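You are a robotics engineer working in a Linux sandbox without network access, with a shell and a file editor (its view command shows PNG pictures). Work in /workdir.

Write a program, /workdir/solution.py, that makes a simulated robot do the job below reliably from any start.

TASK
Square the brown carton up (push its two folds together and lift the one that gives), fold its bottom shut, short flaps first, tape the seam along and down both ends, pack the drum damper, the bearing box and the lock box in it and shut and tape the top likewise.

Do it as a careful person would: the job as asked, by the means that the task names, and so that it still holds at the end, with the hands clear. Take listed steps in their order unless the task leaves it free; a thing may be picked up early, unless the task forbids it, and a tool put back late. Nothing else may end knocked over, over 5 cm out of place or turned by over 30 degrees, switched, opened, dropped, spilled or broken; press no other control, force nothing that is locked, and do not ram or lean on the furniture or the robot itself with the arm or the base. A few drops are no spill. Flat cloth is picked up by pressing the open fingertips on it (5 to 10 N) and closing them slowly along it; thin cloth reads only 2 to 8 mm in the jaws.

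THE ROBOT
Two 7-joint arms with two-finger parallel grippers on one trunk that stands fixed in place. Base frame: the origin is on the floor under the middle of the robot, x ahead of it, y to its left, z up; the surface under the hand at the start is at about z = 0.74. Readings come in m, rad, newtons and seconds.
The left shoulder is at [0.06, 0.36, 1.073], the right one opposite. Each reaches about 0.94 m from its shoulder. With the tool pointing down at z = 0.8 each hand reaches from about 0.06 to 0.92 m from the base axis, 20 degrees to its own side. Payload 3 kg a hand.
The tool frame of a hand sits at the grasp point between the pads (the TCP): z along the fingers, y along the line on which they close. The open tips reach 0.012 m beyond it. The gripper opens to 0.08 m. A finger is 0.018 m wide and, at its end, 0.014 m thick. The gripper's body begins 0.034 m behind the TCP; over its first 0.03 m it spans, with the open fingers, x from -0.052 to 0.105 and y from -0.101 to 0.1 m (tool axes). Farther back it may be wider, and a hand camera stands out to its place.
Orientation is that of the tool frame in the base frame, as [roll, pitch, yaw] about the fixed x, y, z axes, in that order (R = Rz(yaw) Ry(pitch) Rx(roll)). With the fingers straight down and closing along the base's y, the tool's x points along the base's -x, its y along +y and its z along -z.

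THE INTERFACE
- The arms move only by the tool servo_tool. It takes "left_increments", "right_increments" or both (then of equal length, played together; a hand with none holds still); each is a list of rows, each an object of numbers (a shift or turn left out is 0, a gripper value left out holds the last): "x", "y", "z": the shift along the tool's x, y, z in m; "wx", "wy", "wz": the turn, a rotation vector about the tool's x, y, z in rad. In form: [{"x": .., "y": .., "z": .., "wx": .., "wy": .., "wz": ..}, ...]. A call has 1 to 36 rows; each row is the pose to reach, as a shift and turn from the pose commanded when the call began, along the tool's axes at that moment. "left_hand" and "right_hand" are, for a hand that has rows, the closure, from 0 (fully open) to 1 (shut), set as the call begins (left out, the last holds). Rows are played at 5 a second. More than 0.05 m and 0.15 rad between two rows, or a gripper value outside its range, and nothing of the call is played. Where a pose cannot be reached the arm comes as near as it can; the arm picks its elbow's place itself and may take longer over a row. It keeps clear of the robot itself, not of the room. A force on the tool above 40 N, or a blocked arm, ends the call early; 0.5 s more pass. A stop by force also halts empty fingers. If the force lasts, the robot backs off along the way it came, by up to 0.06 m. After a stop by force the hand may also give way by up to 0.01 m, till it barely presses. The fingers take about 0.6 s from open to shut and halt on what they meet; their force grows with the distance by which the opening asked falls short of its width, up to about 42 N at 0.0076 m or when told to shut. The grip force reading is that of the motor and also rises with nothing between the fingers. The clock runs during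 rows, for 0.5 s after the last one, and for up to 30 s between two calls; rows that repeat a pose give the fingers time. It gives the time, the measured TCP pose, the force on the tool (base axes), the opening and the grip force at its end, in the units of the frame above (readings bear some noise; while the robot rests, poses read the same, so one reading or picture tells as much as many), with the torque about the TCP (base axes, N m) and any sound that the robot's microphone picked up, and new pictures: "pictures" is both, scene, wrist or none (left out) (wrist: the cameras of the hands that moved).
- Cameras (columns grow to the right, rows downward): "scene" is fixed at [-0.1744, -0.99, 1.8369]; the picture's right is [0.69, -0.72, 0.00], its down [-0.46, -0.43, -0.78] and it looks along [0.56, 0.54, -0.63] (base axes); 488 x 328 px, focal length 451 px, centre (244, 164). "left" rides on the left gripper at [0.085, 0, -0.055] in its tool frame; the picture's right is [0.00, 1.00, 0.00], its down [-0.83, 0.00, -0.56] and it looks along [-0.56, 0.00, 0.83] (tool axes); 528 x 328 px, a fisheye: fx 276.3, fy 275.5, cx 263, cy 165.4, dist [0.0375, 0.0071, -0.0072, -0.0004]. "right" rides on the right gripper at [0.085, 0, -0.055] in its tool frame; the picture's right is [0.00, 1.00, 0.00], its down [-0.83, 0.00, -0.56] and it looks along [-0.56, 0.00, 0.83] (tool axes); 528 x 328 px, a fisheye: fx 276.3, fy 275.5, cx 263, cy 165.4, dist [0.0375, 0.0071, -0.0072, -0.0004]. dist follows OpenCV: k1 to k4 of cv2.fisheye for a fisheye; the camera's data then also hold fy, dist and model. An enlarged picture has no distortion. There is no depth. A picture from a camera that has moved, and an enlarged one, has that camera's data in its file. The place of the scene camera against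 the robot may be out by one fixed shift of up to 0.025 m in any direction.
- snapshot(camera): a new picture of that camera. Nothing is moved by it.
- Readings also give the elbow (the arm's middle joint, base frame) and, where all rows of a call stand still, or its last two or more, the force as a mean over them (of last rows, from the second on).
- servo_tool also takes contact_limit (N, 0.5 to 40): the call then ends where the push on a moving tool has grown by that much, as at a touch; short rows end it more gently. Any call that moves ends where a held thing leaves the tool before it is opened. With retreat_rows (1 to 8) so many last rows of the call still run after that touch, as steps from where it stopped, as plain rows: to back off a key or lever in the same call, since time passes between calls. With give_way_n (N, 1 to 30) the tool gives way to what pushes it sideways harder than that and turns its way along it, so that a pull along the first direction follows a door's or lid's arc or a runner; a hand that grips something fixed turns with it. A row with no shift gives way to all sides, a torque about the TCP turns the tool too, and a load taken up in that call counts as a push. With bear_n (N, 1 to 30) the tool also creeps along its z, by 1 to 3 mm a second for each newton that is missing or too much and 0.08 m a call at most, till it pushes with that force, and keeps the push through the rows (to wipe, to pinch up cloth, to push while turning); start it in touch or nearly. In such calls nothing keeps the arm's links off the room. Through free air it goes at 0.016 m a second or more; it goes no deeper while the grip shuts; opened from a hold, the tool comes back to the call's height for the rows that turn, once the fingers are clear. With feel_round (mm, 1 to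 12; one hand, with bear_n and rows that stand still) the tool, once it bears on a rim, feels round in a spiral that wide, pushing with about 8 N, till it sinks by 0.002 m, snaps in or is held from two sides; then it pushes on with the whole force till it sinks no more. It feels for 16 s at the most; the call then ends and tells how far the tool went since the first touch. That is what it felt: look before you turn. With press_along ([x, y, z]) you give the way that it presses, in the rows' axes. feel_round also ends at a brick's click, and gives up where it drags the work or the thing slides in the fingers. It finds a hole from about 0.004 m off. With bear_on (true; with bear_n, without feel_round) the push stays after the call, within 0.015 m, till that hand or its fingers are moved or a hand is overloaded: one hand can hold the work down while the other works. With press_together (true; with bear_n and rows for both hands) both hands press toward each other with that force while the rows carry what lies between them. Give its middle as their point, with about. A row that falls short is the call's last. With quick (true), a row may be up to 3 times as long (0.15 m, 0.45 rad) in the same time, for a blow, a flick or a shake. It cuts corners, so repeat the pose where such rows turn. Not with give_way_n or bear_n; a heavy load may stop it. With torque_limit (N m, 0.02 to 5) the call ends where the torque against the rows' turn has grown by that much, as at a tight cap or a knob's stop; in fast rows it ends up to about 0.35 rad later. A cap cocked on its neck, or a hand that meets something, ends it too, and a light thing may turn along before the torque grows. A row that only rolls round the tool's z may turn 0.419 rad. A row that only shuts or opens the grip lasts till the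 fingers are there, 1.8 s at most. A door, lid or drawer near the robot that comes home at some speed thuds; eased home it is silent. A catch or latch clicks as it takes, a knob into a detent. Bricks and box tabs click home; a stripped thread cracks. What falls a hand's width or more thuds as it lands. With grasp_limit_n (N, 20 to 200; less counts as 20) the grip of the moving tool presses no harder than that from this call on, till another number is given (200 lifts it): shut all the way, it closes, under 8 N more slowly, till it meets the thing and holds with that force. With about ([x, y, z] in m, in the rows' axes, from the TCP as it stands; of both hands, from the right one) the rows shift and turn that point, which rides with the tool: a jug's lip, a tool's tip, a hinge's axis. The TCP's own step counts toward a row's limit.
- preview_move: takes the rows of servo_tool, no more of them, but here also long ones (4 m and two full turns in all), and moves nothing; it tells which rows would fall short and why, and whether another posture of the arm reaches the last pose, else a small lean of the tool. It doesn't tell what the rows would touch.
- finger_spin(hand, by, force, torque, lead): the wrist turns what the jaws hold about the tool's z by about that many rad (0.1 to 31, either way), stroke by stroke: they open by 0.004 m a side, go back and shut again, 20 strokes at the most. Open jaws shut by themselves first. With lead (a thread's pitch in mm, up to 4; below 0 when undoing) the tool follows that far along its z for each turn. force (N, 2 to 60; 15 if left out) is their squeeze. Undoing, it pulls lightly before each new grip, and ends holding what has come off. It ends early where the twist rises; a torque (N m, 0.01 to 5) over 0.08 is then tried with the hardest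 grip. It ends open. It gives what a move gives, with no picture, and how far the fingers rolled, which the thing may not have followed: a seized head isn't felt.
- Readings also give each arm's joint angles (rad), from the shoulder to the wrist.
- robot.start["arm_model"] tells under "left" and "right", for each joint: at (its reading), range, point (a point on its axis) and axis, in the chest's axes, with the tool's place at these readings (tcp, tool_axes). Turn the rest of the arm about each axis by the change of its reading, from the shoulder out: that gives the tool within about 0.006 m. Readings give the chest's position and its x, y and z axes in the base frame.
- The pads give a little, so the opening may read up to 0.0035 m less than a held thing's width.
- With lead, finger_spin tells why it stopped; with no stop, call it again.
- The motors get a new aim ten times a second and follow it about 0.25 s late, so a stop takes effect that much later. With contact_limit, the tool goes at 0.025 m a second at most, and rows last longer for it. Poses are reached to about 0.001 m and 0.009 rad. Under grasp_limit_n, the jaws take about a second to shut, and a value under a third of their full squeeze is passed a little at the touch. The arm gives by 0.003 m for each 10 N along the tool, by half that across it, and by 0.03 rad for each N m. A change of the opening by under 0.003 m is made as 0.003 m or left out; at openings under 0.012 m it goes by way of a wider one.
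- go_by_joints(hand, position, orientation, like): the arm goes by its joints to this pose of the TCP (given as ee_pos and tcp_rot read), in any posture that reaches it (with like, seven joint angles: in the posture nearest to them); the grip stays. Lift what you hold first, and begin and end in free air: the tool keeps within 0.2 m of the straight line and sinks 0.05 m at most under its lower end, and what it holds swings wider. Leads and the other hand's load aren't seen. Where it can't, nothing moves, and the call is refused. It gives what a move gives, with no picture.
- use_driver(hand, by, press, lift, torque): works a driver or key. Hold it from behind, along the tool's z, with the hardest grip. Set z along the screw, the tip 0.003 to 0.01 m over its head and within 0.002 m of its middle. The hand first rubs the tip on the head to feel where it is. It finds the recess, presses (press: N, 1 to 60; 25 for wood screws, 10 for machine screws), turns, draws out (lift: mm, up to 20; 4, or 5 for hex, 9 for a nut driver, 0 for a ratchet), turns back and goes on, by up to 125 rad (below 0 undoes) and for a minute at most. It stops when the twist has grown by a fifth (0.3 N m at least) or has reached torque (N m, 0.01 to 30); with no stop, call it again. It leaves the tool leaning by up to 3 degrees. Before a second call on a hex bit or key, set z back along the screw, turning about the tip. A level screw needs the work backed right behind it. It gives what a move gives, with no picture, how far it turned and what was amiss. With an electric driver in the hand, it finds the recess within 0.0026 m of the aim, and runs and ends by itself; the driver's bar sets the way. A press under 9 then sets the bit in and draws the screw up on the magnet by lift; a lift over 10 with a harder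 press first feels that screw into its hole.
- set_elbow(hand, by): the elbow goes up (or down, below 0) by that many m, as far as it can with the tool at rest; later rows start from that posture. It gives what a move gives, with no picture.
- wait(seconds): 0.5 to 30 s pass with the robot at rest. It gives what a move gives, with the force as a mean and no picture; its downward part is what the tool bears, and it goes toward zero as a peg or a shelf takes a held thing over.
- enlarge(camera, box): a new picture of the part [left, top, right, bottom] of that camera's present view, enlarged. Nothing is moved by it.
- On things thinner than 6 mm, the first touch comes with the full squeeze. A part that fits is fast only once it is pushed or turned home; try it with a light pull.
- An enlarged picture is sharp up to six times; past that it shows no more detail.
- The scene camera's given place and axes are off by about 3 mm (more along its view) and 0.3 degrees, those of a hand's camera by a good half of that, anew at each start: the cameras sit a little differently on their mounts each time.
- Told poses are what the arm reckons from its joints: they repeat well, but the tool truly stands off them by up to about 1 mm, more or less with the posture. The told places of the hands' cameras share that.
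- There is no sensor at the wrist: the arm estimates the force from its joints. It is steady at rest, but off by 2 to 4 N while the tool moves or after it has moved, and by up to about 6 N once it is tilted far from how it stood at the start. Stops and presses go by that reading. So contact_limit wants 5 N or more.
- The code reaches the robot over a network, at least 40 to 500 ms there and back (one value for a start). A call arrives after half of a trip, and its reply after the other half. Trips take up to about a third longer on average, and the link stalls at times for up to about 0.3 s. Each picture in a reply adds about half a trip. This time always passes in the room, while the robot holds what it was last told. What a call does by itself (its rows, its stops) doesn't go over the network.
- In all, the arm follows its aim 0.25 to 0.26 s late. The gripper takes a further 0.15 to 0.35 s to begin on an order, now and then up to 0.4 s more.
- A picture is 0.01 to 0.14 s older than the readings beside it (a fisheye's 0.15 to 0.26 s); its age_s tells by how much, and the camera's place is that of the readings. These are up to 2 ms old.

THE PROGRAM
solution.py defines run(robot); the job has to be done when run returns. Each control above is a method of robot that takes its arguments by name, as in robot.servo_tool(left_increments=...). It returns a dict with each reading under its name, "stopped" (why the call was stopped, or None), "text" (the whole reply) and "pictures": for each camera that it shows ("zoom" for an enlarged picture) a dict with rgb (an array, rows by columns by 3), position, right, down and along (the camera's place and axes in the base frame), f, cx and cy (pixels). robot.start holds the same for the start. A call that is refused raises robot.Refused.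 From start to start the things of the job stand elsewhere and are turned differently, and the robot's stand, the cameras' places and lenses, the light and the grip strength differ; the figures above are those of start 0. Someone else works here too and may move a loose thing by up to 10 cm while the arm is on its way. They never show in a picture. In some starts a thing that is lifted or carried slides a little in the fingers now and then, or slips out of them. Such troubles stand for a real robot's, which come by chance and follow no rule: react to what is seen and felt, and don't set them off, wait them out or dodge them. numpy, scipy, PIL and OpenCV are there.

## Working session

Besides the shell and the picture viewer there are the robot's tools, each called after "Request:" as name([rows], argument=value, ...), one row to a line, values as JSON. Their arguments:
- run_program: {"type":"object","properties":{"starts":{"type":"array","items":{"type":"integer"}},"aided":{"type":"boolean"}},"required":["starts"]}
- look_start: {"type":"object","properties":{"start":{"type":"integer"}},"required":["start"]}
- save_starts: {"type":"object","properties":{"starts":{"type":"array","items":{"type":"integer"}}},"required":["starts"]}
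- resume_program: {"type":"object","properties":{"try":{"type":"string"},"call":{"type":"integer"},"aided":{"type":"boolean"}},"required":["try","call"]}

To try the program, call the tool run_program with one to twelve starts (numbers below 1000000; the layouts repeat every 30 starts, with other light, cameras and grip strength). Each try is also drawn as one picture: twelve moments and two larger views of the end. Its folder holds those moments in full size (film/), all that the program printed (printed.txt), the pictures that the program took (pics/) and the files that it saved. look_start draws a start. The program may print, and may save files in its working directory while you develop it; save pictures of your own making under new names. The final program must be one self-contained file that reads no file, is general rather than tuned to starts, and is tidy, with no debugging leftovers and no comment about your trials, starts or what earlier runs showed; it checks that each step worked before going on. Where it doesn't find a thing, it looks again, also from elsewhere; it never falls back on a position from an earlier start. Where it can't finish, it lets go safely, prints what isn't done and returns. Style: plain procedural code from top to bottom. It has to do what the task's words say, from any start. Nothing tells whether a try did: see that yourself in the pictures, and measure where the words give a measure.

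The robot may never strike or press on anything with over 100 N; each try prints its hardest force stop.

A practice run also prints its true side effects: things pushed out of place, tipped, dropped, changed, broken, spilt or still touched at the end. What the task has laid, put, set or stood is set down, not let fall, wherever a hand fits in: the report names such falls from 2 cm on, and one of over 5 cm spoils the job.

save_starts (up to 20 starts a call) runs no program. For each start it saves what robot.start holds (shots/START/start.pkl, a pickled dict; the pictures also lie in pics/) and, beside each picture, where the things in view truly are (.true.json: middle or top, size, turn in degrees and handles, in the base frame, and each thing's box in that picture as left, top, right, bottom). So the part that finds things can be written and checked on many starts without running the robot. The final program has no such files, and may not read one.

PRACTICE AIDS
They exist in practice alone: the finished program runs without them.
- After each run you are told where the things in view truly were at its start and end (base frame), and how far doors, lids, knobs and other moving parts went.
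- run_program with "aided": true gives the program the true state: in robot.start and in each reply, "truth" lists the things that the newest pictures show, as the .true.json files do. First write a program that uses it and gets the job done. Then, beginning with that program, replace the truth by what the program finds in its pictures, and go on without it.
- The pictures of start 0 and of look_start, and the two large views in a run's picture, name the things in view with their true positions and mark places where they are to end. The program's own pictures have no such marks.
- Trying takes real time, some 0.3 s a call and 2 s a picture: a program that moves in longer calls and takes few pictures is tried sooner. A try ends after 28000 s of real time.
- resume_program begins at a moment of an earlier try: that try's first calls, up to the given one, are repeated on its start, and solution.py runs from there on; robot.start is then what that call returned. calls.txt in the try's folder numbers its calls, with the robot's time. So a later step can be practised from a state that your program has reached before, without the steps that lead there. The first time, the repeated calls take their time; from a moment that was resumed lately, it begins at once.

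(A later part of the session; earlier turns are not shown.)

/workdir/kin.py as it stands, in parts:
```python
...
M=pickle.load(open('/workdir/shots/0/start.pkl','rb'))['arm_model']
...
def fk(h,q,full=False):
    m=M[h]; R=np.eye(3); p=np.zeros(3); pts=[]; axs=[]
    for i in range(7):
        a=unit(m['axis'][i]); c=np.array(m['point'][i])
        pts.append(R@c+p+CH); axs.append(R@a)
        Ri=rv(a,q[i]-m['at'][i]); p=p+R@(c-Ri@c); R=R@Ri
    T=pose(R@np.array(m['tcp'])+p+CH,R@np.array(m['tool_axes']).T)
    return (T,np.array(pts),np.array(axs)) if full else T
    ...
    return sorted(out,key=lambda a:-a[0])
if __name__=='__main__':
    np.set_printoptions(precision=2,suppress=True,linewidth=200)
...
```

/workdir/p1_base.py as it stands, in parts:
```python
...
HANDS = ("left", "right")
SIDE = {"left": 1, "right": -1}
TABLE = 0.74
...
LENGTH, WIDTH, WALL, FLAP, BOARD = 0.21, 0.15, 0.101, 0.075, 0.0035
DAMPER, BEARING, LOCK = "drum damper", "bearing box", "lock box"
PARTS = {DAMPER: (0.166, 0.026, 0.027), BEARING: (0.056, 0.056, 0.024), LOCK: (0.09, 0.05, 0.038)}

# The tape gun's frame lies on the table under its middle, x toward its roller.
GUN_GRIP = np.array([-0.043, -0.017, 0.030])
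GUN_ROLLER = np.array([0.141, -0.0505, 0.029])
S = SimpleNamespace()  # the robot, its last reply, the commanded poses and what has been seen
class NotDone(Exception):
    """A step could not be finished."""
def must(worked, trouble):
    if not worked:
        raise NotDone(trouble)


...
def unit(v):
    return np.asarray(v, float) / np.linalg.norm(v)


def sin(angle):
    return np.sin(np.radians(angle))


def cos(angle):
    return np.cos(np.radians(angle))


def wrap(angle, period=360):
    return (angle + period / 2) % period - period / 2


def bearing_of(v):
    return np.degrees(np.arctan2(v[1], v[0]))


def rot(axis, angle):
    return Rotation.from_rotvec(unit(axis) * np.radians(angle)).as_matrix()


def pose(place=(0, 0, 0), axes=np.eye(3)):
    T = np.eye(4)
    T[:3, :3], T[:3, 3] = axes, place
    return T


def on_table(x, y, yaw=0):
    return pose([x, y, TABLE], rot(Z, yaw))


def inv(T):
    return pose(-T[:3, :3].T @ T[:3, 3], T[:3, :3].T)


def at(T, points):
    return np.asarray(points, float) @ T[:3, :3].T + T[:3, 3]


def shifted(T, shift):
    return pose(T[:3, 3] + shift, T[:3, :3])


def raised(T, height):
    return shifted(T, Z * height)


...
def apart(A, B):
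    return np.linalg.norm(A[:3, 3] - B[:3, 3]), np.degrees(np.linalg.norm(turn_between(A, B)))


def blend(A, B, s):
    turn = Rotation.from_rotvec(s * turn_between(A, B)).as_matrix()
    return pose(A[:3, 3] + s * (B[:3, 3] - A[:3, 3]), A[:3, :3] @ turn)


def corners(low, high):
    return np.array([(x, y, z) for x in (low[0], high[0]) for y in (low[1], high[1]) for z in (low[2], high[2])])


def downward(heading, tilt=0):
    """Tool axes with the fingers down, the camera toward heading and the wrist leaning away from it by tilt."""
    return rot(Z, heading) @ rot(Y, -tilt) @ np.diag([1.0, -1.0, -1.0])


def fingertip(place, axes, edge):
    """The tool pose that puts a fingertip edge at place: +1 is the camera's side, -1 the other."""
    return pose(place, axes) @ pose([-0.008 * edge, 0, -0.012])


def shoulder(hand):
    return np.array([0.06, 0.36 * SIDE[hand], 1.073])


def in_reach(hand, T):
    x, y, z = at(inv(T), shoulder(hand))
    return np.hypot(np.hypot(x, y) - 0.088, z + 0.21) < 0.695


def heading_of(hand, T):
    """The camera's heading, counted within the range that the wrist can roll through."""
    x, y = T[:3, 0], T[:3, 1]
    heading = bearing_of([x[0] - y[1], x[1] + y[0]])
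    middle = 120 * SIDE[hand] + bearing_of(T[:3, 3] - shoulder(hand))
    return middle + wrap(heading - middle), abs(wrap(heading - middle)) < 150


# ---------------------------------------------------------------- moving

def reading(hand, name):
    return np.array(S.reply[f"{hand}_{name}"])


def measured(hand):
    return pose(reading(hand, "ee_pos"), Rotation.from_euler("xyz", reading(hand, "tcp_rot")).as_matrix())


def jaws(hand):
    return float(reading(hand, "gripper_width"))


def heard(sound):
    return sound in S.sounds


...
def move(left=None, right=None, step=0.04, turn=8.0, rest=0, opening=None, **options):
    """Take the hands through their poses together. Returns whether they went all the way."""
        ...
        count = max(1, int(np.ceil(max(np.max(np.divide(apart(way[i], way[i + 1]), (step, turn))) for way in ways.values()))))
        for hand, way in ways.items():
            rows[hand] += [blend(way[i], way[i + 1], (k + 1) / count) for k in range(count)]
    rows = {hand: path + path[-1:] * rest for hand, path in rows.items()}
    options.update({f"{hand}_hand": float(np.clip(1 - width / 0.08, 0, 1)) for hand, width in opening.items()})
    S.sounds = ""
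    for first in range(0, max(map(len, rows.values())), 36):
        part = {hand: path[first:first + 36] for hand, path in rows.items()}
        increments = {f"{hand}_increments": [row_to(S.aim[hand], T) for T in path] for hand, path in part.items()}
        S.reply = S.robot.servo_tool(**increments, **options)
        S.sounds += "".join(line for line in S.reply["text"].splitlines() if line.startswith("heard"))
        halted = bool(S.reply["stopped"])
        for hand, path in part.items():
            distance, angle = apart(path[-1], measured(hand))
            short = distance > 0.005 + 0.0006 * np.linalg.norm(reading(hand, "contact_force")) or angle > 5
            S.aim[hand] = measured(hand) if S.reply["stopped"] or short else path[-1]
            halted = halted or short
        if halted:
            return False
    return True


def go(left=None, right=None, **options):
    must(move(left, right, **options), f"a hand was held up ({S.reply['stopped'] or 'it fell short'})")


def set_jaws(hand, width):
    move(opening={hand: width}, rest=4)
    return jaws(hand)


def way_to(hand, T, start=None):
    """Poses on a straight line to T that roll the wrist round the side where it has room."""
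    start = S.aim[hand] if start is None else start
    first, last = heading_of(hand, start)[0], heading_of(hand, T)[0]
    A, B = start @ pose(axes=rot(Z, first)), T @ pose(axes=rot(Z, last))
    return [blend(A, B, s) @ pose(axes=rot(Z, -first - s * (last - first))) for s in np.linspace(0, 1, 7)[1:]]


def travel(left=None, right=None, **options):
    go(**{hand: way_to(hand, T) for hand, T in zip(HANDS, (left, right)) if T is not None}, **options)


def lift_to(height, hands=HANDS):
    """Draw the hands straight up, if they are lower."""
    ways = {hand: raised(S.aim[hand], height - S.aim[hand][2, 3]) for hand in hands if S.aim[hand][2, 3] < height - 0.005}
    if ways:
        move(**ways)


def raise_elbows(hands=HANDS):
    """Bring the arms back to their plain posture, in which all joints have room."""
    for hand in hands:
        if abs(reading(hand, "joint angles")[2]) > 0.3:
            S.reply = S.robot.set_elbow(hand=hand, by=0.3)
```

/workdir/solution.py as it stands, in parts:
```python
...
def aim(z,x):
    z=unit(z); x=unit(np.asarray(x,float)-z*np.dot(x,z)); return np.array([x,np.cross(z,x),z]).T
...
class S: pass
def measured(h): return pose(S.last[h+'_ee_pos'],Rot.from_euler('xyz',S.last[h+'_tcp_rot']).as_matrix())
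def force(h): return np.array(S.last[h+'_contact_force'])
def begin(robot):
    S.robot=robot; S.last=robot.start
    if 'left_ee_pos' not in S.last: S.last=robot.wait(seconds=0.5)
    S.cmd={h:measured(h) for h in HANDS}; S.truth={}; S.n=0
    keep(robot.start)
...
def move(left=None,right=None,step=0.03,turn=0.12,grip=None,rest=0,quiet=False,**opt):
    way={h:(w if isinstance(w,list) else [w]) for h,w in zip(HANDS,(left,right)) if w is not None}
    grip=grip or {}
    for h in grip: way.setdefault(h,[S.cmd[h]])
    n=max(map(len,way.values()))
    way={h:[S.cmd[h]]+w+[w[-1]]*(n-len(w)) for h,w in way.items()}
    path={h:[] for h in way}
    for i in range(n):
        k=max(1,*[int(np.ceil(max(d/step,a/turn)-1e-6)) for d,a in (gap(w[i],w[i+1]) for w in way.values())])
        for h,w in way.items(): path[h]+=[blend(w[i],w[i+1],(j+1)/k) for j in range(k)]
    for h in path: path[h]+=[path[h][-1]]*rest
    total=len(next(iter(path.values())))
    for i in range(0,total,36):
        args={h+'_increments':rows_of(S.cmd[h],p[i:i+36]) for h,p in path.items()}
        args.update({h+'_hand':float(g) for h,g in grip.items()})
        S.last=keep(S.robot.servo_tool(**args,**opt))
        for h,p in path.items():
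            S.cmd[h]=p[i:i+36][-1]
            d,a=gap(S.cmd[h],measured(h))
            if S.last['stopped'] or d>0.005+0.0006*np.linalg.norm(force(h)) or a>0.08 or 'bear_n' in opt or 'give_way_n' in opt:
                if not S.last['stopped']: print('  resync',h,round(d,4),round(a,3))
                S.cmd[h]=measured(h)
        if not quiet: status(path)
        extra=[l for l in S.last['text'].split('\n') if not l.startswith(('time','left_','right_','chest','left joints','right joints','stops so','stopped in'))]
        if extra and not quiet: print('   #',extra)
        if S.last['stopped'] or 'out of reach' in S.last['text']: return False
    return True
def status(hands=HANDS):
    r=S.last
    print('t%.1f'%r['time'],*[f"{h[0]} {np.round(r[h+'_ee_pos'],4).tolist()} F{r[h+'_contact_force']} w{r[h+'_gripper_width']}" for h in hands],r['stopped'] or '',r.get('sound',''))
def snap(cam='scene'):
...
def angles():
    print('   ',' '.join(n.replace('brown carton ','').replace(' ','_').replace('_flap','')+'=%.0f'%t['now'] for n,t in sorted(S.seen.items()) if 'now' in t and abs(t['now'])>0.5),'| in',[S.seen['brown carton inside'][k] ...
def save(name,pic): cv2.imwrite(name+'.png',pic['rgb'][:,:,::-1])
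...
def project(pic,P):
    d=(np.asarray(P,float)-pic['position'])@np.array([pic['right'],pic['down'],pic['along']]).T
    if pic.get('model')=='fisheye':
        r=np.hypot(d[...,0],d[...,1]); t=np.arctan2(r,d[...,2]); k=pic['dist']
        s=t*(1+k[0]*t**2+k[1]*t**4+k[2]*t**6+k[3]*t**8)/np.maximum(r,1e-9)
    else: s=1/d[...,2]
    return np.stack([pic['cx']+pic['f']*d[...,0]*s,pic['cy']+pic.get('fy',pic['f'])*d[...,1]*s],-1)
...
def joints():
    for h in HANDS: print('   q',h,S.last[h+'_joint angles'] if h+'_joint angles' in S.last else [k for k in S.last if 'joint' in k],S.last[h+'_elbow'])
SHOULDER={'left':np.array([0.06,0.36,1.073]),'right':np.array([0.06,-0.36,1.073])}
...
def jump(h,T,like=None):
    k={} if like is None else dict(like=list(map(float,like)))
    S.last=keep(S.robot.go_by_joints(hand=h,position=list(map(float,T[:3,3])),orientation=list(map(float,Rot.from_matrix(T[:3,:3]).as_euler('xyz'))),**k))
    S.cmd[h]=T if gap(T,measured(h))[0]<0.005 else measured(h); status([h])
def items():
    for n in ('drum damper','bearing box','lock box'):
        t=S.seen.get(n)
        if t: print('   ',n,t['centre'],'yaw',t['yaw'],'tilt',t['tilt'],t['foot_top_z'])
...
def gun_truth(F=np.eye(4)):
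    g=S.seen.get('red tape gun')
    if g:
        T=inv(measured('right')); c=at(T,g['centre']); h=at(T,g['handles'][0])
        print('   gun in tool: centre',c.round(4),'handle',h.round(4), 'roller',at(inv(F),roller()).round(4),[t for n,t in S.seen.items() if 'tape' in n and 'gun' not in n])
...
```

```bash
cd /workdir; python3 - <<'E'
s=open('p1_base.py').read()
s=s.replace('''def in_reach(hand, T):
    x, y, z = at(inv(T), shoulder(hand))
    return np.hypot(np.hypot(x, y) - 0.088, z + 0.21) < 0.695


''','')
s=s.replace('''    return middle + wrap(heading - middle), abs(wrap(heading - middle)) < 150
''','''    return middle + wrap(heading - middle)


def in_reach(hand, T):
    """Whether the arm gets to T without being stretched out and with room left in its wrist."""
    x, y, z = at(inv(T), shoulder(hand))
    out = (at(T, [0, 0, -0.21]) - shoulder(hand))[:2]
    lean = np.degrees(np.arcsin(T[:2, 2] @ unit(out)))
    roll = heading_of(hand, T) - bearing_of(out) - 120 * SIDE[hand]
    return np.hypot(np.hypot(x, y) - 0.088, z + 0.21) < 0.695 and abs(roll) < 148 and lean < 150 * np.linalg.norm(out) - 43
''')
s=s.replace("heading_of(hand, start)[0], heading_of(hand, T)[0]","heading_of(hand, start), heading_of(hand, T)")
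open('p1_base.py','w').write(s)
E
cat > p3_job.py <<'E'
# ---------------------------------------------------------------- looking round

def survey():
    """Look over the table from above, and again from other places while something is missing."""
    lift_to(1.0)
    found = {}
    for x, y in ((0.55, 0.0), (0.6, 0.12), (0.55, -0.14)):
        travel(pose([x, y + 0.2, 1.1], downward(180)), pose([x, y - 0.36, 1.1], downward(180)), opening={hand: 0.08 for hand in HANDS})
        pictures = look()
        see_table(pictures)
        seen = {"carton": see_flat(pictures), "tape gun": see_gun(pictures), **{name: see_part(pictures, name) for name in PARTS}}
        found.update({name: thing for name, thing in seen.items() if thing is not None})
        if len(found) == len(seen):
            break
    must(len(found) == len(seen), "not found: " + ", ".join(name for name in seen if name not in found))
    S.flat, S.gun, S.parts = found["carton"], found["tape gun"], {name: found[name] for name in PARTS}
    S.spot = np.array([max(0.655, S.edge + 0.115), -0.08])


def viewing(hand, target, heading, tilt, distance):
    """A tool pose whose camera looks at target, leaning back further where the arm needs it."""
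    for lean in (tilt, 30, 45):
        axes = downward(heading, lean)
        T = pose(target - axes @ (CAMERA_PLACE + distance * CAMERA_VIEW), axes)
        if in_reach(hand, T):
            return T
    return pose(target - unit(target - shoulder(hand) * [1, 1, 0] - Z * target[2]) * 0.2 + Z * 0.26, downward(180))


def standing_by(hand, out=0.19):
    return pose([S.spot[0] - 0.04, S.spot[1] + out * SIDE[hand], 1.1], downward(90 * SIDE[hand], -10))


def stand_by(hands=HANDS):
    """Take the hands to where they are clear of the carton and look at it from both sides."""
    travel(**{hand: standing_by(hand) for hand in hands}, opening={hand: 0.08 for hand in hands})
    raise_elbows(hands)


def check_carton(trouble):
    """Measure the carton, which should be about where and as S.carton says."""
    stand_by()
    for shift in ([-0.08, 0, 0.04], None):
        seen = see_carton(look(), S.carton)
        if seen is not None:
            S.carton = seen
            return seen
        must(shift is not None, trouble)
        go(*(shifted(S.aim[hand], shift) for hand in HANDS))


def rim():
    """The frame in the middle of the carton's upper opening, level with the long flaps' hinges."""
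    return S.carton.pose @ pose([0, 0, WALL / 2])


# ---------------------------------------------------------------- the parts

def hand_points(T, width):
    """Points on the outside of the hand at T, with the jaws that far open."""
    body = [(x, y, z) for x in (-0.02, 0.02) for y in np.linspace(-0.1, 0.1, 11) for z in (-0.034, -0.07, -0.11)]
    wrist = [(0.045 * cos(a), 0.045 * sin(a), z) for a in range(0, 360, 45) for z in (-0.11, -0.16, -0.21)]
    fingers = [(x, side * (width / 2 + y), z) for x in (-0.009, 0.009) for side in (-1, 1) for y, z in ((0.014, 0.012), (0.026, -0.025))]
    block, camera = corners((-0.053, -0.016, -0.08), (-0.03, 0.016, -0.043)), corners((0.08, -0.015, -0.084), (0.105, 0.015, -0.055))
    return at(T, np.vstack([body, wrist, fingers, block, camera]))


def clearance(points, things):
    """The least distance from the points to the boxes round the things."""
    least = 1.0
    for thing in things:
        beyond = np.abs(at(inv(thing.pose), points) - Z * thing.size[2] / 2) - np.array(thing.size) / 2
        least = min(least, (np.linalg.norm(np.maximum(beyond, 0), axis=1) + np.minimum(beyond.max(axis=1), 0)).min())
    return least


def obstacles(name, carton_stands):
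    """The other parts, and the room that the carton takes with its long flaps spread."""
    room = SimpleNamespace(pose=on_table(*S.spot), size=(LENGTH + 0.02, WIDTH + 2 * FLAP, WALL + FLAP))
    return [part for other, part in S.parts.items() if other != name] + [room] * carton_stands


def grips(part, packing):
    """Tool poses for a part, in its own frame.

    The hand does not fit into the carton. So for packing a part is taken at one end with the hand
    leaning back: under an upright hand its other end then hangs down to the carton's floor.
    """
    length, width, height = part.size
    headings = (0, 90, 180, 270) if abs(length - width) < 0.002 else (0, 180)
    if not packing:
        middle = [-0.02 if part.name == DAMPER else 0, 0, max(height - 0.014, 0.02)]
        return [pose(middle, downward(heading, tilt)) for tilt in (0, 25, 40) for heading in headings]
    back, up = min(length / 2 - 0.006, 0.05), max(height - 0.007, 0.019)
    tilt = next((a for a in range(10, 42) if (length / 2 + back) * sin(a) + up * cos(a) > 0.061), 42)
    return [pose(axes=rot(Z, heading)) @ pose([-back, 0, up], downward(0, tilt)) for heading in (headings[:1] if part.name == DAMPER else headings)]


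def opening_for(part):
    return min(part.size[1] + 0.022, 0.08)


def best_grip(part, packing, things):
    """The first of the grips within reach that has enough room round it, or the roomiest, and that room."""
    rated = [(min(clearance(hand_points(part.pose @ grip, opening_for(part)), things), 0.015), grip)
             for grip in grips(part, packing) if in_reach("left", part.pose @ grip)]
    return max(rated, key=lambda pair: pair[0], default=(-1, None))[::-1]


def can_be_packed(part):
    return best_grip(part, True, obstacles(part.name, True))[1] > 0.005


def footprint(part, margin=0.0):
    x, y = np.array(part.size[:2]) / 2 + margin
    return at(part.pose, [(a, b, 0.01) for a in np.linspace(-x, x, 7) for b in (-y, 0, y)])


def in_the_way(part):
    return footprint(part)[:, 1].min() < S.spot[1] + 0.2


def free_place(part, grip):
    """The best place for the part to wait at, left of where the carton is worked on."""
    things, rated = obstacles(part.name, True), []
    for x in np.arange(S.edge + 0.06, 0.86, 0.03):
        for y in np.arange(S.spot[1] + 0.27, 0.5, 0.03):
            for yaw in (0, 45, 90):
                there = SimpleNamespace(name=part.name, size=part.size, pose=on_table(x, y, yaw))
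                if in_the_way(there) or not is_table(footprint(there, 0.025)) or not in_reach("left", there.pose @ grip):
                    continue
                room = min(clearance(footprint(there), things) / 4, clearance(hand_points(there.pose @ grip, opening_for(part)), things),
                           best_grip(there, True, things)[1])
                rated.append((room - 0.01 * np.hypot(x - 0.72, y - 0.3) - 1e-5 * yaw, there.pose))
    must(rated, f"there is no free place for the {part.name}")
    return max(rated, key=lambda pair: pair[0])[1]


def search_part(name):
    """Look for a part all over the left arm's side of the table."""
    for x, y, heading in ((0.55, 0.2, 180), (0.62, 0.36, 180), (0.62, 0.1, 90), (0.52, -0.02, 180)):
        lift_to(1.0, ["left"])
        travel(pose([x, y, 1.1], downward(heading)), opening={"left": 0.08})
        part = see_part(look(), name)
        if part is not None:
            S.parts[name] = part
            return
    raise NotDone(f"the {name} is not to be seen")


def pick_up(name, packing, carton_stands):
    """Take a part in the left hand, after a close look. Returns the grip, or None if it has to be planned anew."""
    part = S.parts[name]
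    grip = best_grip(part, packing, obstacles(name, carton_stands))[0]
    must(grip is not None, f"the {name} is out of reach")
    view = viewing("left", part.pose[:3, 3], heading_of("left", part.pose @ grip), 20, 0.26)
    if carton_stands:
        travel(raised(view, max(0, 0.99 - view[2, 3])), opening={"left": 0.08})
    travel(view, opening={"left": 0.08})
    raise_elbows(["left"])
    seen = see_part(look(["left"]), name, part)
    if seen is None:
        search_part(name)
        return None
    S.parts[name] = seen
    distance, angle = apart(seen.pose, part.pose)
    if distance > 0.02 or angle > 12 or seen.size != part.size:
        return None
    T = seen.pose @ grip
    down = (move(way_to("left", raised(T, 0.09)) + [raised(T, 0.04)], opening={"left": opening_for(part)})
            and move(T, step=0.01, rest=1, contact_limit=12))
    if down and abs(set_jaws("left", 0) - part.size[1]) < 0.006:
        S.held = name
        return grip
    set_jaws("left", opening_for(part))
    lift_to(TABLE + 0.14, ["left"])
    return None


def still_holds(part):
    if jaws("left") < part.size[1] - 0.008:
        S.held = None
    return S.held is not None


def set_down(part, T):
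    """Lower the held part till it stands on the table, and leave it there."""
    move(raised(T, 0.015))
    move(raised(T, -0.001), step=0.005, rest=1, contact_limit=8)
    set_jaws("left", opening_for(part))
    S.held = None
    lift_to(TABLE + 0.14, ["left"])


def move_aside(name, carton_stands=False):
    """Take a part to a free place from which it can be packed."""
    for _ in range(5):
        grip = pick_up(name, False, carton_stands)
        if grip is None:
            continue
        part = S.parts[name]
        place = free_place(part, grip)
        start = raised(S.aim["left"], 0.055)
        arrived = move([start] + way_to("left", raised(place @ grip, 0.055), start), rest=1)
        if still_holds(part):
            set_down(part, place @ grip if arrived else part.pose @ grip)
            part.pose = place if arrived else part.pose
            if arrived:
                return
        else:
            search_part(name)
    raise NotDone(f"the {name} could not be moved aside")


def clear_work_spot():
    for name in sorted(PARTS, key=lambda name: S.parts[name].pose[1, 3]):
        if in_the_way(S.parts[name]) or not can_be_packed(S.parts[name]):
            move_aside(name)


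# ---------------------------------------------------------------- squaring the carton up

def find_flat_carton():
    lift_to(0.95)
    for shift in ([0, 0, 0], [-0.06, 0, 0.03], [0.03, -0.1, 0]):
        travel(*(shifted(standing_by(hand, 0.2), np.add(shift, [0, -0.1, 0])) for hand in HANDS), opening={hand: 0.08 for hand in HANDS})
        raise_elbows()
        S.flat = see_flat(look())
        if S.flat is not None:
            return
    raise NotDone("the flat carton is not to be seen")


def pressing(hand, places):
    """Poses with shut fingers on the places, the wrist leaning toward the shoulder as far as the reach needs."""
    toward = unit(np.cross(Z, shoulder(hand) - places[0]))
    for lean in range(0, 30, 5):
        axes = rot(toward, lean) @ downward(90 * SIDE[hand])
        low = max(0.009 * abs(axes[2, 0]) + 0.014 * abs(axes[2, 1]), 0)
        poses = [pose(place + Z * low, axes) @ pose([0, 0, -0.012]) for place in places]
        if all(in_reach(hand, raised(T, 0.06)) for T in poses):
            break
    return poses


def slide_flat_carton():
    """Press both hands on the flat carton and slide it to the work spot."""
    goal = on_table(S.spot[0], S.spot[1] - WIDTH / 2)
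    for attempt in range(5):
        find_flat_carton()
        distance, angle = apart(S.flat, goal)
        if distance < 0.015 and angle < 4:
            return
        path = [blend(S.flat, goal, s) for s in np.linspace(0, 1, 9)]
        ways = {hand: pressing(hand, [at(T, [-0.035, 0.12 * SIDE[hand], 2 * BOARD]) for T in path]) for hand in HANDS}
        travel(**{hand: raised(ways[hand][0], 0.06) for hand in HANDS}, opening={hand: 0 for hand in HANDS})
        if move(**{hand: raised(ways[hand][0], 0.012) for hand in HANDS}, step=0.02):
            depth = 0.003 + 0.001 * attempt
            if move(**{hand: raised(ways[hand][0], -depth) for hand in HANDS}, step=0.004, rest=2):
                move(**{hand: [raised(T, -depth) for T in ways[hand]] for hand in HANDS}, step=0.012, rest=2)
        move(*(raised(S.aim[hand], 0.03) for hand in HANDS), step=0.015)
    raise NotDone("the flat carton could not be slid to the work spot")


def lift_fold(heights, squeeze):
    """Push the folds together and lift the right one, then bend the walls past square so that they spring back to it."""
    fold = S.flat @ pose([0, (LENGTH + WIDTH) / 2, 0])
    level = {hand: 0.0 for hand in HANDS}

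    def tip(hand, y, z, tilt):
        return fold @ fingertip([0, y, z + level[hand]], downward(90 * SIDE[hand], -tilt), -1)

    def beside(out, left, right):
        return tip("left", out, left, 9), tip("right", -LENGTH - WIDTH - out, right, 12)

    def on_arc(angles, push):
        """The left hand stops the near wall; the right one carries the far fold round its wall's hinge."""
        ways = [], []
        for angle in angles:
            inward = np.interp(angle, (10, 18, 28, 40, 80), (push, push - 0.004, 0.004, 0.002, 0.001))
            radius = WIDTH - np.interp(angle, (70, 85), (0, 0.003))
            back = max(0, 0.052 - 0.068 / np.tan(np.radians(angle)))
            ways[0].append(tip("left", back - inward, heights[0], 9))
            ways[1].append(tip("right", inward - LENGTH - radius * cos(angle), 0.004 + radius * sin(angle), np.interp(angle, (30, 90), (12, 24))))
        return ways

    def pushing():
        return (reading("left", "contact_force") - reading("right", "contact_force")) @ fold[:3, 1] / 2

    travel(*beside(0.015, 0.08, 0.08), opening={hand: 0.04 for hand in HANDS})
    go(*beside(0.012, 0.012, 0.013), step=0.02)
    move(*beside(0.012, 0.0005, 0.0015), step=0.004, rest=3)
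    for hand, low in zip(HANDS, (0.0028, 0.0037)):
        level[hand] = float(np.clip(at(measured(hand), [-0.008, 0, 0.012])[2] - TABLE - low, -0.002, 0.002))
    go(*beside(0.008, *heights), step=0.004, rest=1)
    opened = move(*beside(-0.008, *heights), step=0.004, rest=1) and move(*on_arc([10], squeeze), step=0.008, rest=2) and pushing() > 6
    opened = opened and move(*on_arc([18, 28], squeeze), step=0.008, rest=2) and pushing() < 13
    if not opened:
        move(*beside(-0.006, *heights), step=0.006)
        move(*beside(0.015, *heights), step=0.006)
        return False
    go(*on_arc(range(40, 91, 10), squeeze), step=0.008, turn=3.5, rest=1)
    go([shifted(S.aim["left"], [0, 0.03, 0.01]), shifted(S.aim["left"], [0, 0.07, 0.15])])
    move(right=on_arc([100, 110, 120, 128, 134], squeeze)[1], step=0.008, rest=30)
    go(right=on_arc([125, 115, 105, 95, 85, 75], squeeze)[1], step=0.01)
    go(right=shifted(S.aim["right"], [0, -0.04, 0.05]), step=0.02)
    lying = fold @ pose([0, -LENGTH / 2, WIDTH / 2 + BOARD], np.column_stack([Y, -Z, -X]))
    S.carton = SimpleNamespace(pose=lying, shear=0.05, short=0, long=[0, 0], lower=0)
    return True


def square_up():
    for heights, squeeze in (((0.0046, 0.0098), 0.012), ((0.0042, 0.009), 0.015), ((0.0052, 0.0106), 0.015), ((0.0038, 0.0082), 0.017)):
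        slide_flat_carton()
        if lift_fold(heights, squeeze):
            must(abs(check_carton("the carton did not open").shear) < 0.3, "the carton does not stay square")
            return
    raise NotDone("the carton's folds do not give")


# ---------------------------------------------------------------- turning the carton

def lowest(C):
    return min(at(C, panel)[:, 2].min() for panel in panels(S.carton))


def quarter_turn(hold, trouble):
    """Clamp the carton between the hands at hold (in its frame) and tip its top away from the robot."""
    C = S.carton.pose
    axis = np.argmax(np.abs(C[1, :3]))
    across = C[:3, axis] * np.sign(C[1, axis])
    half = (LENGTH, WIDTH)[axis] / 2 + BOARD
    start = pose(at(C, hold), rot(Z, bearing_of(across) - 90))
    carried = inv(start) @ C

    def clamp(frames, gap):
        return {hand: [T @ pose(axes=rot(Y, -45)) @ fingertip([0, SIDE[hand] * (half + gap), 0], downward(90 * SIDE[hand], -46), -1)
                       for T in frames] for hand in HANDS}

    path = []
    for s in np.linspace(0, 1, 13):
        T = blend(start, pose([*S.spot, 0]), s) @ pose(axes=rot(Y, 90 * s))
        path.append(raised(T, TABLE + 0.012 - lowest(T @ carried)))
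    end = raised(path[-1], -0.012)
    above = clamp([raised(start, 0.09)], 0.06)
    travel(**{hand: above[hand][0] for hand in HANDS}, opening={hand: 0.045 for hand in HANDS})
    go(**clamp([start], 0.02))
    go(**clamp([start], -0.005), step=0.005, rest=2)
    go(**clamp(path, -0.005), step=0.02, rest=1)
    move(**clamp([raised(end, -0.002)], -0.005), step=0.004, rest=2)
    go(**clamp([end], 0.025), step=0.01)
    go(**clamp([raised(end, 0.1) @ pose(axes=rot(Y, -45))], 0.06))
    S.carton.pose = end @ carried
    check_carton(trouble)


def carry_by_flap(goal):
    """Pinch the upright long flap on the carton's -y side with the right hand and slide the carton's rim to goal."""
    start, pinch = rim(), pose([0, -(WIDTH + BOARD) / 2, 0.064], downward(180))
    travel(right=raised(start @ pinch, 0.05), opening={"right": 0.04})
    go(right=start @ pinch, step=0.02)
    must(0.001 < set_jaws("right", 0) < 0.008, "the fingers missed the long flap")
    go(right=[raised(blend(start, goal, s), 0.001) @ pinch for s in np.linspace(0, 1, 10)] + [goal @ pinch], step=0.015, turn=6, rest=1)
    set_jaws("right", 0.04)
    go(right=raised(S.aim["right"], 0.05))
    S.carton.pose = goal @ pose([0, 0, -WALL / 2])


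def bring_to_spot(trouble):
    """Have the standing carton on the work spot with its length pointing away from the robot."""
    for _ in range(3):
        goal = pose([*S.spot, rim()[2, 3]])
        distance, angle = apart(rim(), goal)
        if distance < 0.015 and angle < 4:
            return
        carry_by_flap(goal)
        check_carton(trouble)
    raise NotDone(trouble)


def turn_upright():
    """Two quarter turns take the carton from its open end onto its taped one."""
    quarter_turn([0, 0, 0.005], "the carton did not come to stand on its end")
    quarter_turn([0, 0, -0.022], "the carton did not come to stand on its bottom")
    S.carton = SimpleNamespace(pose=S.carton.pose @ pose(axes=rot(Y, 180)), shear=-S.carton.shear, short=0, long=[0, 0], lower=90)
    bring_to_spot("the upright carton could not be brought to the work spot")


# ---------------------------------------------------------------- the flaps

def on_flap(out, half, angle, radius):
    """The point on the outer face of the flap hinged at out * half, and that face's normal. 0 is upright, 90 shut."""
    along, normal = Z * cos(angle) - out * sin(angle), out * cos(angle) + Z * sin(angle)
    return out * half + along * radius + normal * BOARD, normal


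def fold_short_flaps(way):
    """Fold both short flaps in at once; the right hand is left holding them down.

    It straddles the flap at the way * x end and pulls it down, while the left hand pushes the other
    one a little ahead, so that the right hand's free finger lands on it.
    """
    F, u = rim(), way * X

    def holder(angle, out=0.0):
        place = on_flap(u, LENGTH / 2, angle, 0.06)[0] - BOARD * Z
        return F @ pose(place - 0.045 * Y + (out - 0.04) * u + 0.012 * Z, downward(-90))

    def pusher(angle, out=0.0):
        place = on_flap(-u, LENGTH / 2, angle, 0.056)[0] - BOARD * Z
        axes, lead = rot(Y, -15 * way) @ downward(90), u * cos(15) + Z * sin(15)
        return F @ pose(place + 0.045 * Y - out * u - lead * np.interp(angle, (75, 90), (0.054, 0.04)), axes) @ pose([0, 0, -0.012])

    travel(raised(pusher(0, 0.018), 0.06), raised(holder(0, 0.018), 0.06), opening={hand: 0.08 for hand in HANDS})
    go(pusher(0, 0.018), holder(0, 0.018), step=0.02)
    go([pusher(a) for a in (0, 15, 35, 55, 72, 85, 90, 90)], [holder(a) for a in (0, 15, 30, 40, 50, 62, 75, 90)], step=0.006, rest=2)
    away = F[:3, :3] @ -u
    go([shifted(S.aim["left"], 0.01 * away + 0.03 * Z), shifted(S.aim["left"], 0.03 * away + 0.13 * Z)], step=0.025)
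    S.carton.short = 90


def at_long_flap(hand, angle):
    """The pose in which the hand's fingertips bear on the long flap of its side."""
    out = SIDE[hand] * Y
    place, normal = on_flap(out, WIDTH / 2, angle, np.interp(angle, (-78, 0, 45), (0.055, 0.064, 0.048)))
    axes = downward(90 * SIDE[hand], np.interp(angle, (-78, 0, 45, 90), (-75, -60, -60, -47)))
    return rim() @ pose(place + normal * 0.008 * abs(normal @ axes[:, 0]), axes) @ pose([0, 0, -0.012])


def fold_long_flap(hand):
    """Fold the long flap on the hand's side shut from where it rests, and keep it down."""
    first = max(S.carton.long[HANDS.index(hand)] - 15, -80)
    out = rim()[:3, 1] * SIDE[hand]
    T = at_long_flap(hand, first)
    above = shifted(T, 0.06 * out + Z * (rim()[2, 3] + 0.14 - T[2, 3]))
    travel(**{hand: above}, opening={hand: 0.064})
    go(**{hand: [shifted(T, 0.04 * out + 0.015 * Z), T]}, step=0.025)
    go(**{hand: [at_long_flap(hand, a) for a in np.linspace(first, 90, 12)]}, step=0.008, rest=2)


def leave_long_flaps(hands):
    """Let the held long flaps rise to where they rest; they then keep the short ones down."""
    move(**{hand: S.aim[hand] for hand in hands}, rest=20)
    go(**{hand: [at_long_flap(hand, a) for a in (75, 60, 45, 30, 15)] for hand in hands}, step=0.02)
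    go(**{hand: shifted(S.aim[hand], rim()[:3, 1] * SIDE[hand] * 0.05 + 0.06 * Z) for hand in hands})
    for hand in hands:
        S.carton.long[HANDS.index(hand)] = 45


def check_folded(trouble):
    must(min(check_carton(trouble).long) > 18, trouble)


def shut_bottom():
    """The carton stands bottom up with its length across; it is turned round half way through."""
    fold_short_flaps(-1)
    fold_long_flap("left")
    go(right=raised(S.aim["right"], 0.13), step=0.02)
    leave_long_flaps(["left"])
    must(check_carton("the bottom flaps did not fold").long[0] > 25, "the first long bottom flap did not fold")
    bring_to_spot("the carton could not be turned round")
    fold_long_flap("left")
    fold_long_flap("right")
    leave_long_flaps(HANDS)
    check_folded("the long bottom flaps did not fold")


def shut_top():
    fold_short_flaps(1)
    fold_long_flap("left")
    go(right=raised(S.aim["right"], 0.12), step=0.02)
    fold_long_flap("right")
    leave_long_flaps(HANDS)
    check_folded("the top flaps did not fold")


def spread_long_flaps():
    """Bend both long top flaps outward, so that the hand gets down to the rim."""
    def inside(angles, up=0.0):
        ways = []
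        for hand in HANDS:
            out, axes = SIDE[hand] * Y, downward(90 * SIDE[hand], -12)
            places = [on_flap(out, WIDTH / 2, -angle, 0.052) for angle in angles]
            ways.append([rim() @ pose(place - normal * (BOARD + 0.008 * abs(normal @ axes[:, 0])) + up * Z, axes) @ pose([0, 0, -0.012])
                         for place, normal in places])
        return ways

    travel(*(way[0] for way in inside([-14], 0.05)), opening={hand: 0.064 for hand in HANDS})
    go(*inside([-14]), step=0.02)
    go(*inside([0, 15, 30, 45, 60, 75, 90, 105, 120, 130]), step=0.008, rest=6)
    go(*inside([110, 90, 70, 55]), step=0.012)
    go(*(raised(S.aim[hand], 0.07) for hand in HANDS))
    S.carton.long = [-70, -70]
    must(max(check_carton("the top flaps did not spread").long) < -45, "the top flaps did not spread")


# ---------------------------------------------------------------- packing

# Where the hand lets each part go, in the rim's frame: x, y and its camera's heading.
BERTHS = {DAMPER: (-0.04, -0.027, -9), BEARING: (0.045, 0.012, 180), LOCK: (-0.046, 0.016, 0)}


def lower_into_carton(part):
    """Carry the held part over the carton and down till the hand meets the rim. Returns whether it got there."""
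    x, y, heading = BERTHS[part.name]
    T = rim() @ pose([x, y, -0.031], downward(heading))
    start = raised(S.aim["left"], T[2, 3] + 0.17 - S.aim["left"][2, 3])
    if move([start] + way_to("left", raised(T, 0.17), start) + [raised(T, 0.06)], step=0.03, rest=1):
        move(T, step=0.006, rest=1, contact_limit=15)
    return apart(measured("left"), T)[0] < 0.012


def pack(name):
    for _ in range(6):
        if not can_be_packed(S.parts[name]):
            move_aside(name, True)
        grip = pick_up(name, True, True)
        if grip is None:
            continue
        part = S.parts[name]
        if lower_into_carton(part) and still_holds(part):
            set_jaws("left", part.size[1] + 0.008)
            S.held = None
        lift_to(rim()[2, 3] + 0.14, ["left"])
        if still_holds(part):
            travel(raised(part.pose @ grip, 0.22))
            set_down(part, part.pose @ grip)
            lift_to(1.0, ["left"])
        check_carton("the carton was upset while it was packed")
        if see_inside(look(), name):
            del S.parts[name]
            return
        search_part(name)
    raise NotDone(f"the {name} could not be packed")


# ---------------------------------------------------------------- taping

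def take_gun():
    """Take the tape gun by its handle in the right hand, after a close look."""
    for attempt in range(6):
        heading = bearing_of(S.gun[:3, 0]) + 180
        travel(right=viewing("right", S.gun[:3, 3], heading, 0, 0.34 + 0.02 * attempt), opening={"right": 0.08})
        raise_elbows(["right"])
        seen = see_gun(look(["right"]))
        if seen is None:
            travel(right=pose([0.5, -0.4 - 0.04 * attempt, 1.12], downward(180)))
            seen = see_gun(look())
            S.gun = S.gun if seen is None else seen
            continue
        distance, angle = apart(seen, S.gun)
        S.gun = seen
        if distance > 0.02 or angle > 10:
            continue
        T = S.gun @ pose(GUN_GRIP, downward(180))
        down = move(right=[raised(T, 0.1), raised(T, 0.045)], opening={"right": 0.048}) and move(right=T, step=0.01, rest=1, contact_limit=12)
        if down and abs(set_jaws("right", 0) - 0.022) < 0.004:
            S.held = "tape gun"
            return
        set_jaws("right", 0.048)
        lift_to(TABLE + 0.2, ["right"])
    raise NotDone("the tape gun could not be taken")


def put_gun_back():
    T = S.gun @ pose(GUN_GRIP, downward(180))
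    if S.aim["right"][2, 2] > -0.7:
        move(right=pose([0.62, -0.48, 1.02], rot(X, 35) @ T[:3, :3]), turn=7)
    move(right=[shifted(T, [-0.03, 0.01, 0.13]), raised(T, 0.06), raised(T, 0.025)], step=0.03, turn=7)
    move(right=raised(T, -0.001), step=0.005, rest=1, contact_limit=9)
    set_jaws("right", 0.048)
    S.held = None
    move(right=[raised(S.aim["right"], 0.08), shifted(S.aim["right"], [-0.06, 0.02, 0.2])])


def lay_tape():
    """Hold the long flaps shut with the left hand and roll a strip up the far end, along the seam and down the near end.

    The roller's pressure comes from the arm's give, so its lag behind the aim tells where the carton is.
    Returns whether the tape was heard to run all the way and to be cut.
    """
    top = rim() @ pose([0, 0, BOARD])
    roller = pose(-GUN_ROLLER) @ pose(GUN_GRIP, downward(180))
    leg = -0.05

    def gun(x, z, lean, y=0.0):
        """The tool pose with the roller's axle at x, y, z and the gun's handle leaning toward the robot."""
        return top @ pose([x, y, z], rot(Y, -lean) @ np.column_stack([-Z, X, -Y])) @ roller

    def lag():
        return at(inv(top) @ measured("right") @ inv(roller), [0, 0, 0]) - at(inv(top) @ S.aim["right"] @ inv(roller), [0, 0, 0])

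    def across_seam(z):
        return top @ fingertip([-0.055, 0, z], downward(180, -40), 1)

    def from_side(z, x=0.02, y=0.055):
        return top @ fingertip([x, y, z], downward(90, -45), 1)

    def roll(path, **options):
        go(right=path, rest=2, **options)
        return heard("rip")

    travel(across_seam(0.09), opening={"left": 0.08})
    go(across_seam(0.03), step=0.012)
    go(across_seam(0.02), rest=3, opening={"left": 0.052})
    go(across_seam(-0.004), step=0.01)
    T = S.aim["right"]
    go(right=[raised(T, 0.1), pose([0.68, -0.5, 0.99], T[:3, :3]), gun(0.05, 0.04, 20, -0.25), gun(0.13, 0.035, 15, -0.1), gun(0.132, 0.02, 12),
              gun(0.132, leg, 3)], step=0.03, turn=7, rest=2)
    slack = lag()
    for x in (0.116, 0.112, 0.112, 0.112, 0.112):
        go(right=gun(x, leg, 3), step=0.004, rest=3)
        lack = 0.1187 - x - (lag() - slack)[0]
        top = top @ pose([-np.clip(lack, -0.005, 0.005), 0, 0])
        if x < 0.115 and abs(lack) < 0.0015:
            break
    ran = roll([gun(0.112, -0.015, 3)] + [gun(0.1035 + 0.0085 * cos(a), -0.006 + 0.017 * sin(a), 3) for a in (20, 45, 70, 90)], step=0.004)
    for x in (0.088, 0.07):
        roll(gun(x, 0.0105, 3), step=0.005)
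        roller = pose([-np.clip(0.0023 - (lag() - slack)[2], -0.004, 0.004) * -1, 0, 0]) @ roller
    ran = roll(gun(0.02, 0.0105, 3), step=0.006) and ran
    go([shifted(S.aim["left"], [-0.01, 0, 0.025]), shifted(S.aim["left"], [-0.03, 0.08, 0.05])], step=0.02)
    go([from_side(0.06, -0.04, 0.12), from_side(0.02)], opening={"left": 0.064})
    go(from_side(-0.004), step=0.008, rest=1)
    ran = roll([gun(0.02 - 0.12 * s, 0.0105 - 0.0015 * s, 3 + 32 * s) for s in np.linspace(0, 1, 13)], step=0.006) and ran
    roll([gun(-0.112, 0.01, 40), gun(-0.124, 0.006, 48), gun(-0.128, -0.004, 56), gun(-0.124, -0.012, 62), gun(-0.117, -0.016, 65)], step=0.004, turn=3.5)
    top = top @ pose([np.clip(0.0028 + (lag() - slack)[0], -0.003, 0.004), 0, 0])
    ran = roll([gun(-0.117, -0.018, 65), gun(-0.117, leg, 65)], step=0.005) and ran
    for x, lean in ((-0.1185, 42), (-0.1175, 38), (-0.116, 36)):
        roll(gun(x, leg, lean), step=0.005, turn=3.5)
        cut = heard("snap")
        if cut:
            break
    go(right=gun(-0.16, leg, 42), step=0.01)
    go([from_side(0.05), from_side(0.15, 0, 0.15)], [gun(-0.17, 0.05, 42), gun(-0.13, 0.05, 42, -0.22)], step=0.03)
    return ran and cut


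def tape_seam(which):
    for _ in range(2):
        take_gun()
        laid = lay_tape()
        put_gun_back()
        S.carton.long = [90, 90]
        shut = min(check_carton(f"the carton was upset while its {which} was taped").long) > 80
        if laid and shut and see_tape(look()):
            return
    raise NotDone(f"the tape does not hold the {which} shut")


# ---------------------------------------------------------------- the job

def let_go():
    """Put down what is held and take the hands away."""
    lift_to(1.05)
    if S.held == "tape gun":
        put_gun_back()
    elif S.held is not None:
        part = S.parts[S.held]
        T = part.pose @ S.grip
        move(way_to("left", raised(T, 0.2)))
        set_down(part, T)
    move(opening={hand: 0.08 for hand in HANDS}, rest=4)
    lift_to(1.05)


STEPS = (
    ("finding the things", survey),
    ("clearing a place to work on", clear_work_spot),
    ("squaring the carton up", square_up),
    ("standing it bottom up", lambda: quarter_turn([0, -0.01, 0], "the carton did not come to stand bottom up")),
    ("folding the bottom shut", shut_bottom),
    ("taping the bottom", lambda: tape_seam("bottom")),
    ("turning the carton upright", turn_upright),
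    ("spreading the top flaps", spread_long_flaps),
    ("packing the drum damper", lambda: pack(DAMPER)),
    ("packing the bearing box", lambda: pack(BEARING)),
    ("packing the lock box", lambda: pack(LOCK)),
    ("folding the top shut", shut_top),
    ("taping the top", lambda: tape_seam("top")),
)


def run(robot):
    S.robot, S.reply, S.sounds, S.held = robot, robot.start, "", None
    S.aim = {hand: measured(hand) for hand in HANDS}
    for number, (_, step) in enumerate(STEPS):
        try:
            step()
        except (NotDone, robot.Refused) as trouble:
            print(f"Stopped: {trouble}. Not done: " + "; ".join(name for name, _ in STEPS[number:]) + ".")
            let_go()
            return
    print("The carton is packed and taped at the bottom and the top.")
E
python3 - <<'E'
s=open('/workdir/p3_job.py').read()
s=s.replace("roller = pose([-np.clip(0.0023 - (lag() - slack)[2], -0.004, 0.004) * -1, 0, 0]) @ roller","roller = pose([np.clip(0.0023 - (lag() - slack)[2], -0.004, 0.004), 0, 0]) @ roller")
s=s.replace("        S.held = name\n        return grip","        S.held, S.grip = name, grip\n        return grip")
s=s.replace("low = max(0.009 * abs(axes[2, 0]) + 0.014 * abs(axes[2, 1]), 0)","low = 0.009 * abs(axes[2, 0]) + 0.014 * abs(axes[2, 1])")
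open('/workdir/p3_job.py','w').write(s)
E
cat > p2_see.py <<'E'
# ---------------------------------------------------------------- seeing

# A hand's camera in the tool frame: its place and the way it looks.
CAMERA_PLACE, CAMERA_VIEW = np.array([0.085, 0, -0.055]), np.array([-0.56, 0, 0.83])


def look(hands=HANDS):
    S.reply = S.robot.wait(seconds=0.5)
    return [S.robot.snapshot(camera=hand)["pictures"][hand] for hand in hands]


def panels(carton):
    """The corners of the carton's walls and flaps in its own frame: x along it, z toward the end being worked on."""
    result = []
    for out, along, half, span, low, upper in ((X, Y, LENGTH / 2, WIDTH / 2, BOARD, carton.short), (-X, Y, LENGTH / 2, WIDTH / 2, BOARD, carton.short),
                                               (Y, X, WIDTH / 2, LENGTH / 2, 0, carton.long[0]), (-Y, X, WIDTH / 2, LENGTH / 2, 0, carton.long[1])):
        height = WALL / 2 - low
        result.append(corners((half, -span, -height), (half + BOARD, span, height)) @ np.array([out, along, Z]))
        for up, angle in ((Z, upper), (-Z, carton.lower)):
            axes = np.array([out * cos(angle) + up * sin(angle), along, up * cos(angle) - out * sin(angle)])
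            result.append(out * half + up * height + corners((0, 0.002 - span, 0), (BOARD, span - 0.002, FLAP)) @ axes)
    return [panel + carton.shear * panel[:, 1:2] * X for panel in result]


E
cat > aid.py <<'E'


# ================= development shim (not part of the final program)
import json, time, copy
AID = SimpleNamespace(truth={}, seen={}, n=0, looks=[], lo=None, calls=0, use=USE, verbose=VERBOSE)
LO, HI = np.array([-2.86, -1.73, -2.86, .105, -2.86, -.576, -3.65]), np.array([2.86, 1.73, 2.86, 3.04, 2.86, 3.12, 2.08])
def r3(v, n=3): return np.round(np.asarray(v, float), n).tolist()
def _keep(r, new=False):
    t = r.get('truth')
    if t:
        t = t.get('things', t) if isinstance(t, dict) else t
        if new: AID.seen = {}
        AID.seen.update({a['name']: a for a in t}); AID.truth.update(AID.seen)
    return r
class Spy:
    def __init__(s, r): s.r = r; s.start = r.start; s.Refused = r.Refused
    def __getattr__(s, name):
        def f(**k):
            import sys
            r = _keep(getattr(s.r, name)(**k)); AID.calls += 1
            if name in ('servo_tool', 'set_elbow', 'go_by_joints'):
                fr = sys._getframe(1); chain = []
                while fr and fr.f_code.co_name != 'run':
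                    if fr.f_code.co_name not in ('move', 'go', 'travel', '<lambda>'): chain.append('%s:%d' % (fr.f_code.co_name, fr.f_lineno))
                    fr = fr.f_back
                hs = [h for h in HANDS if h + '_increments' in k or k.get('hand') == h]
                out = []
                for h in hs:
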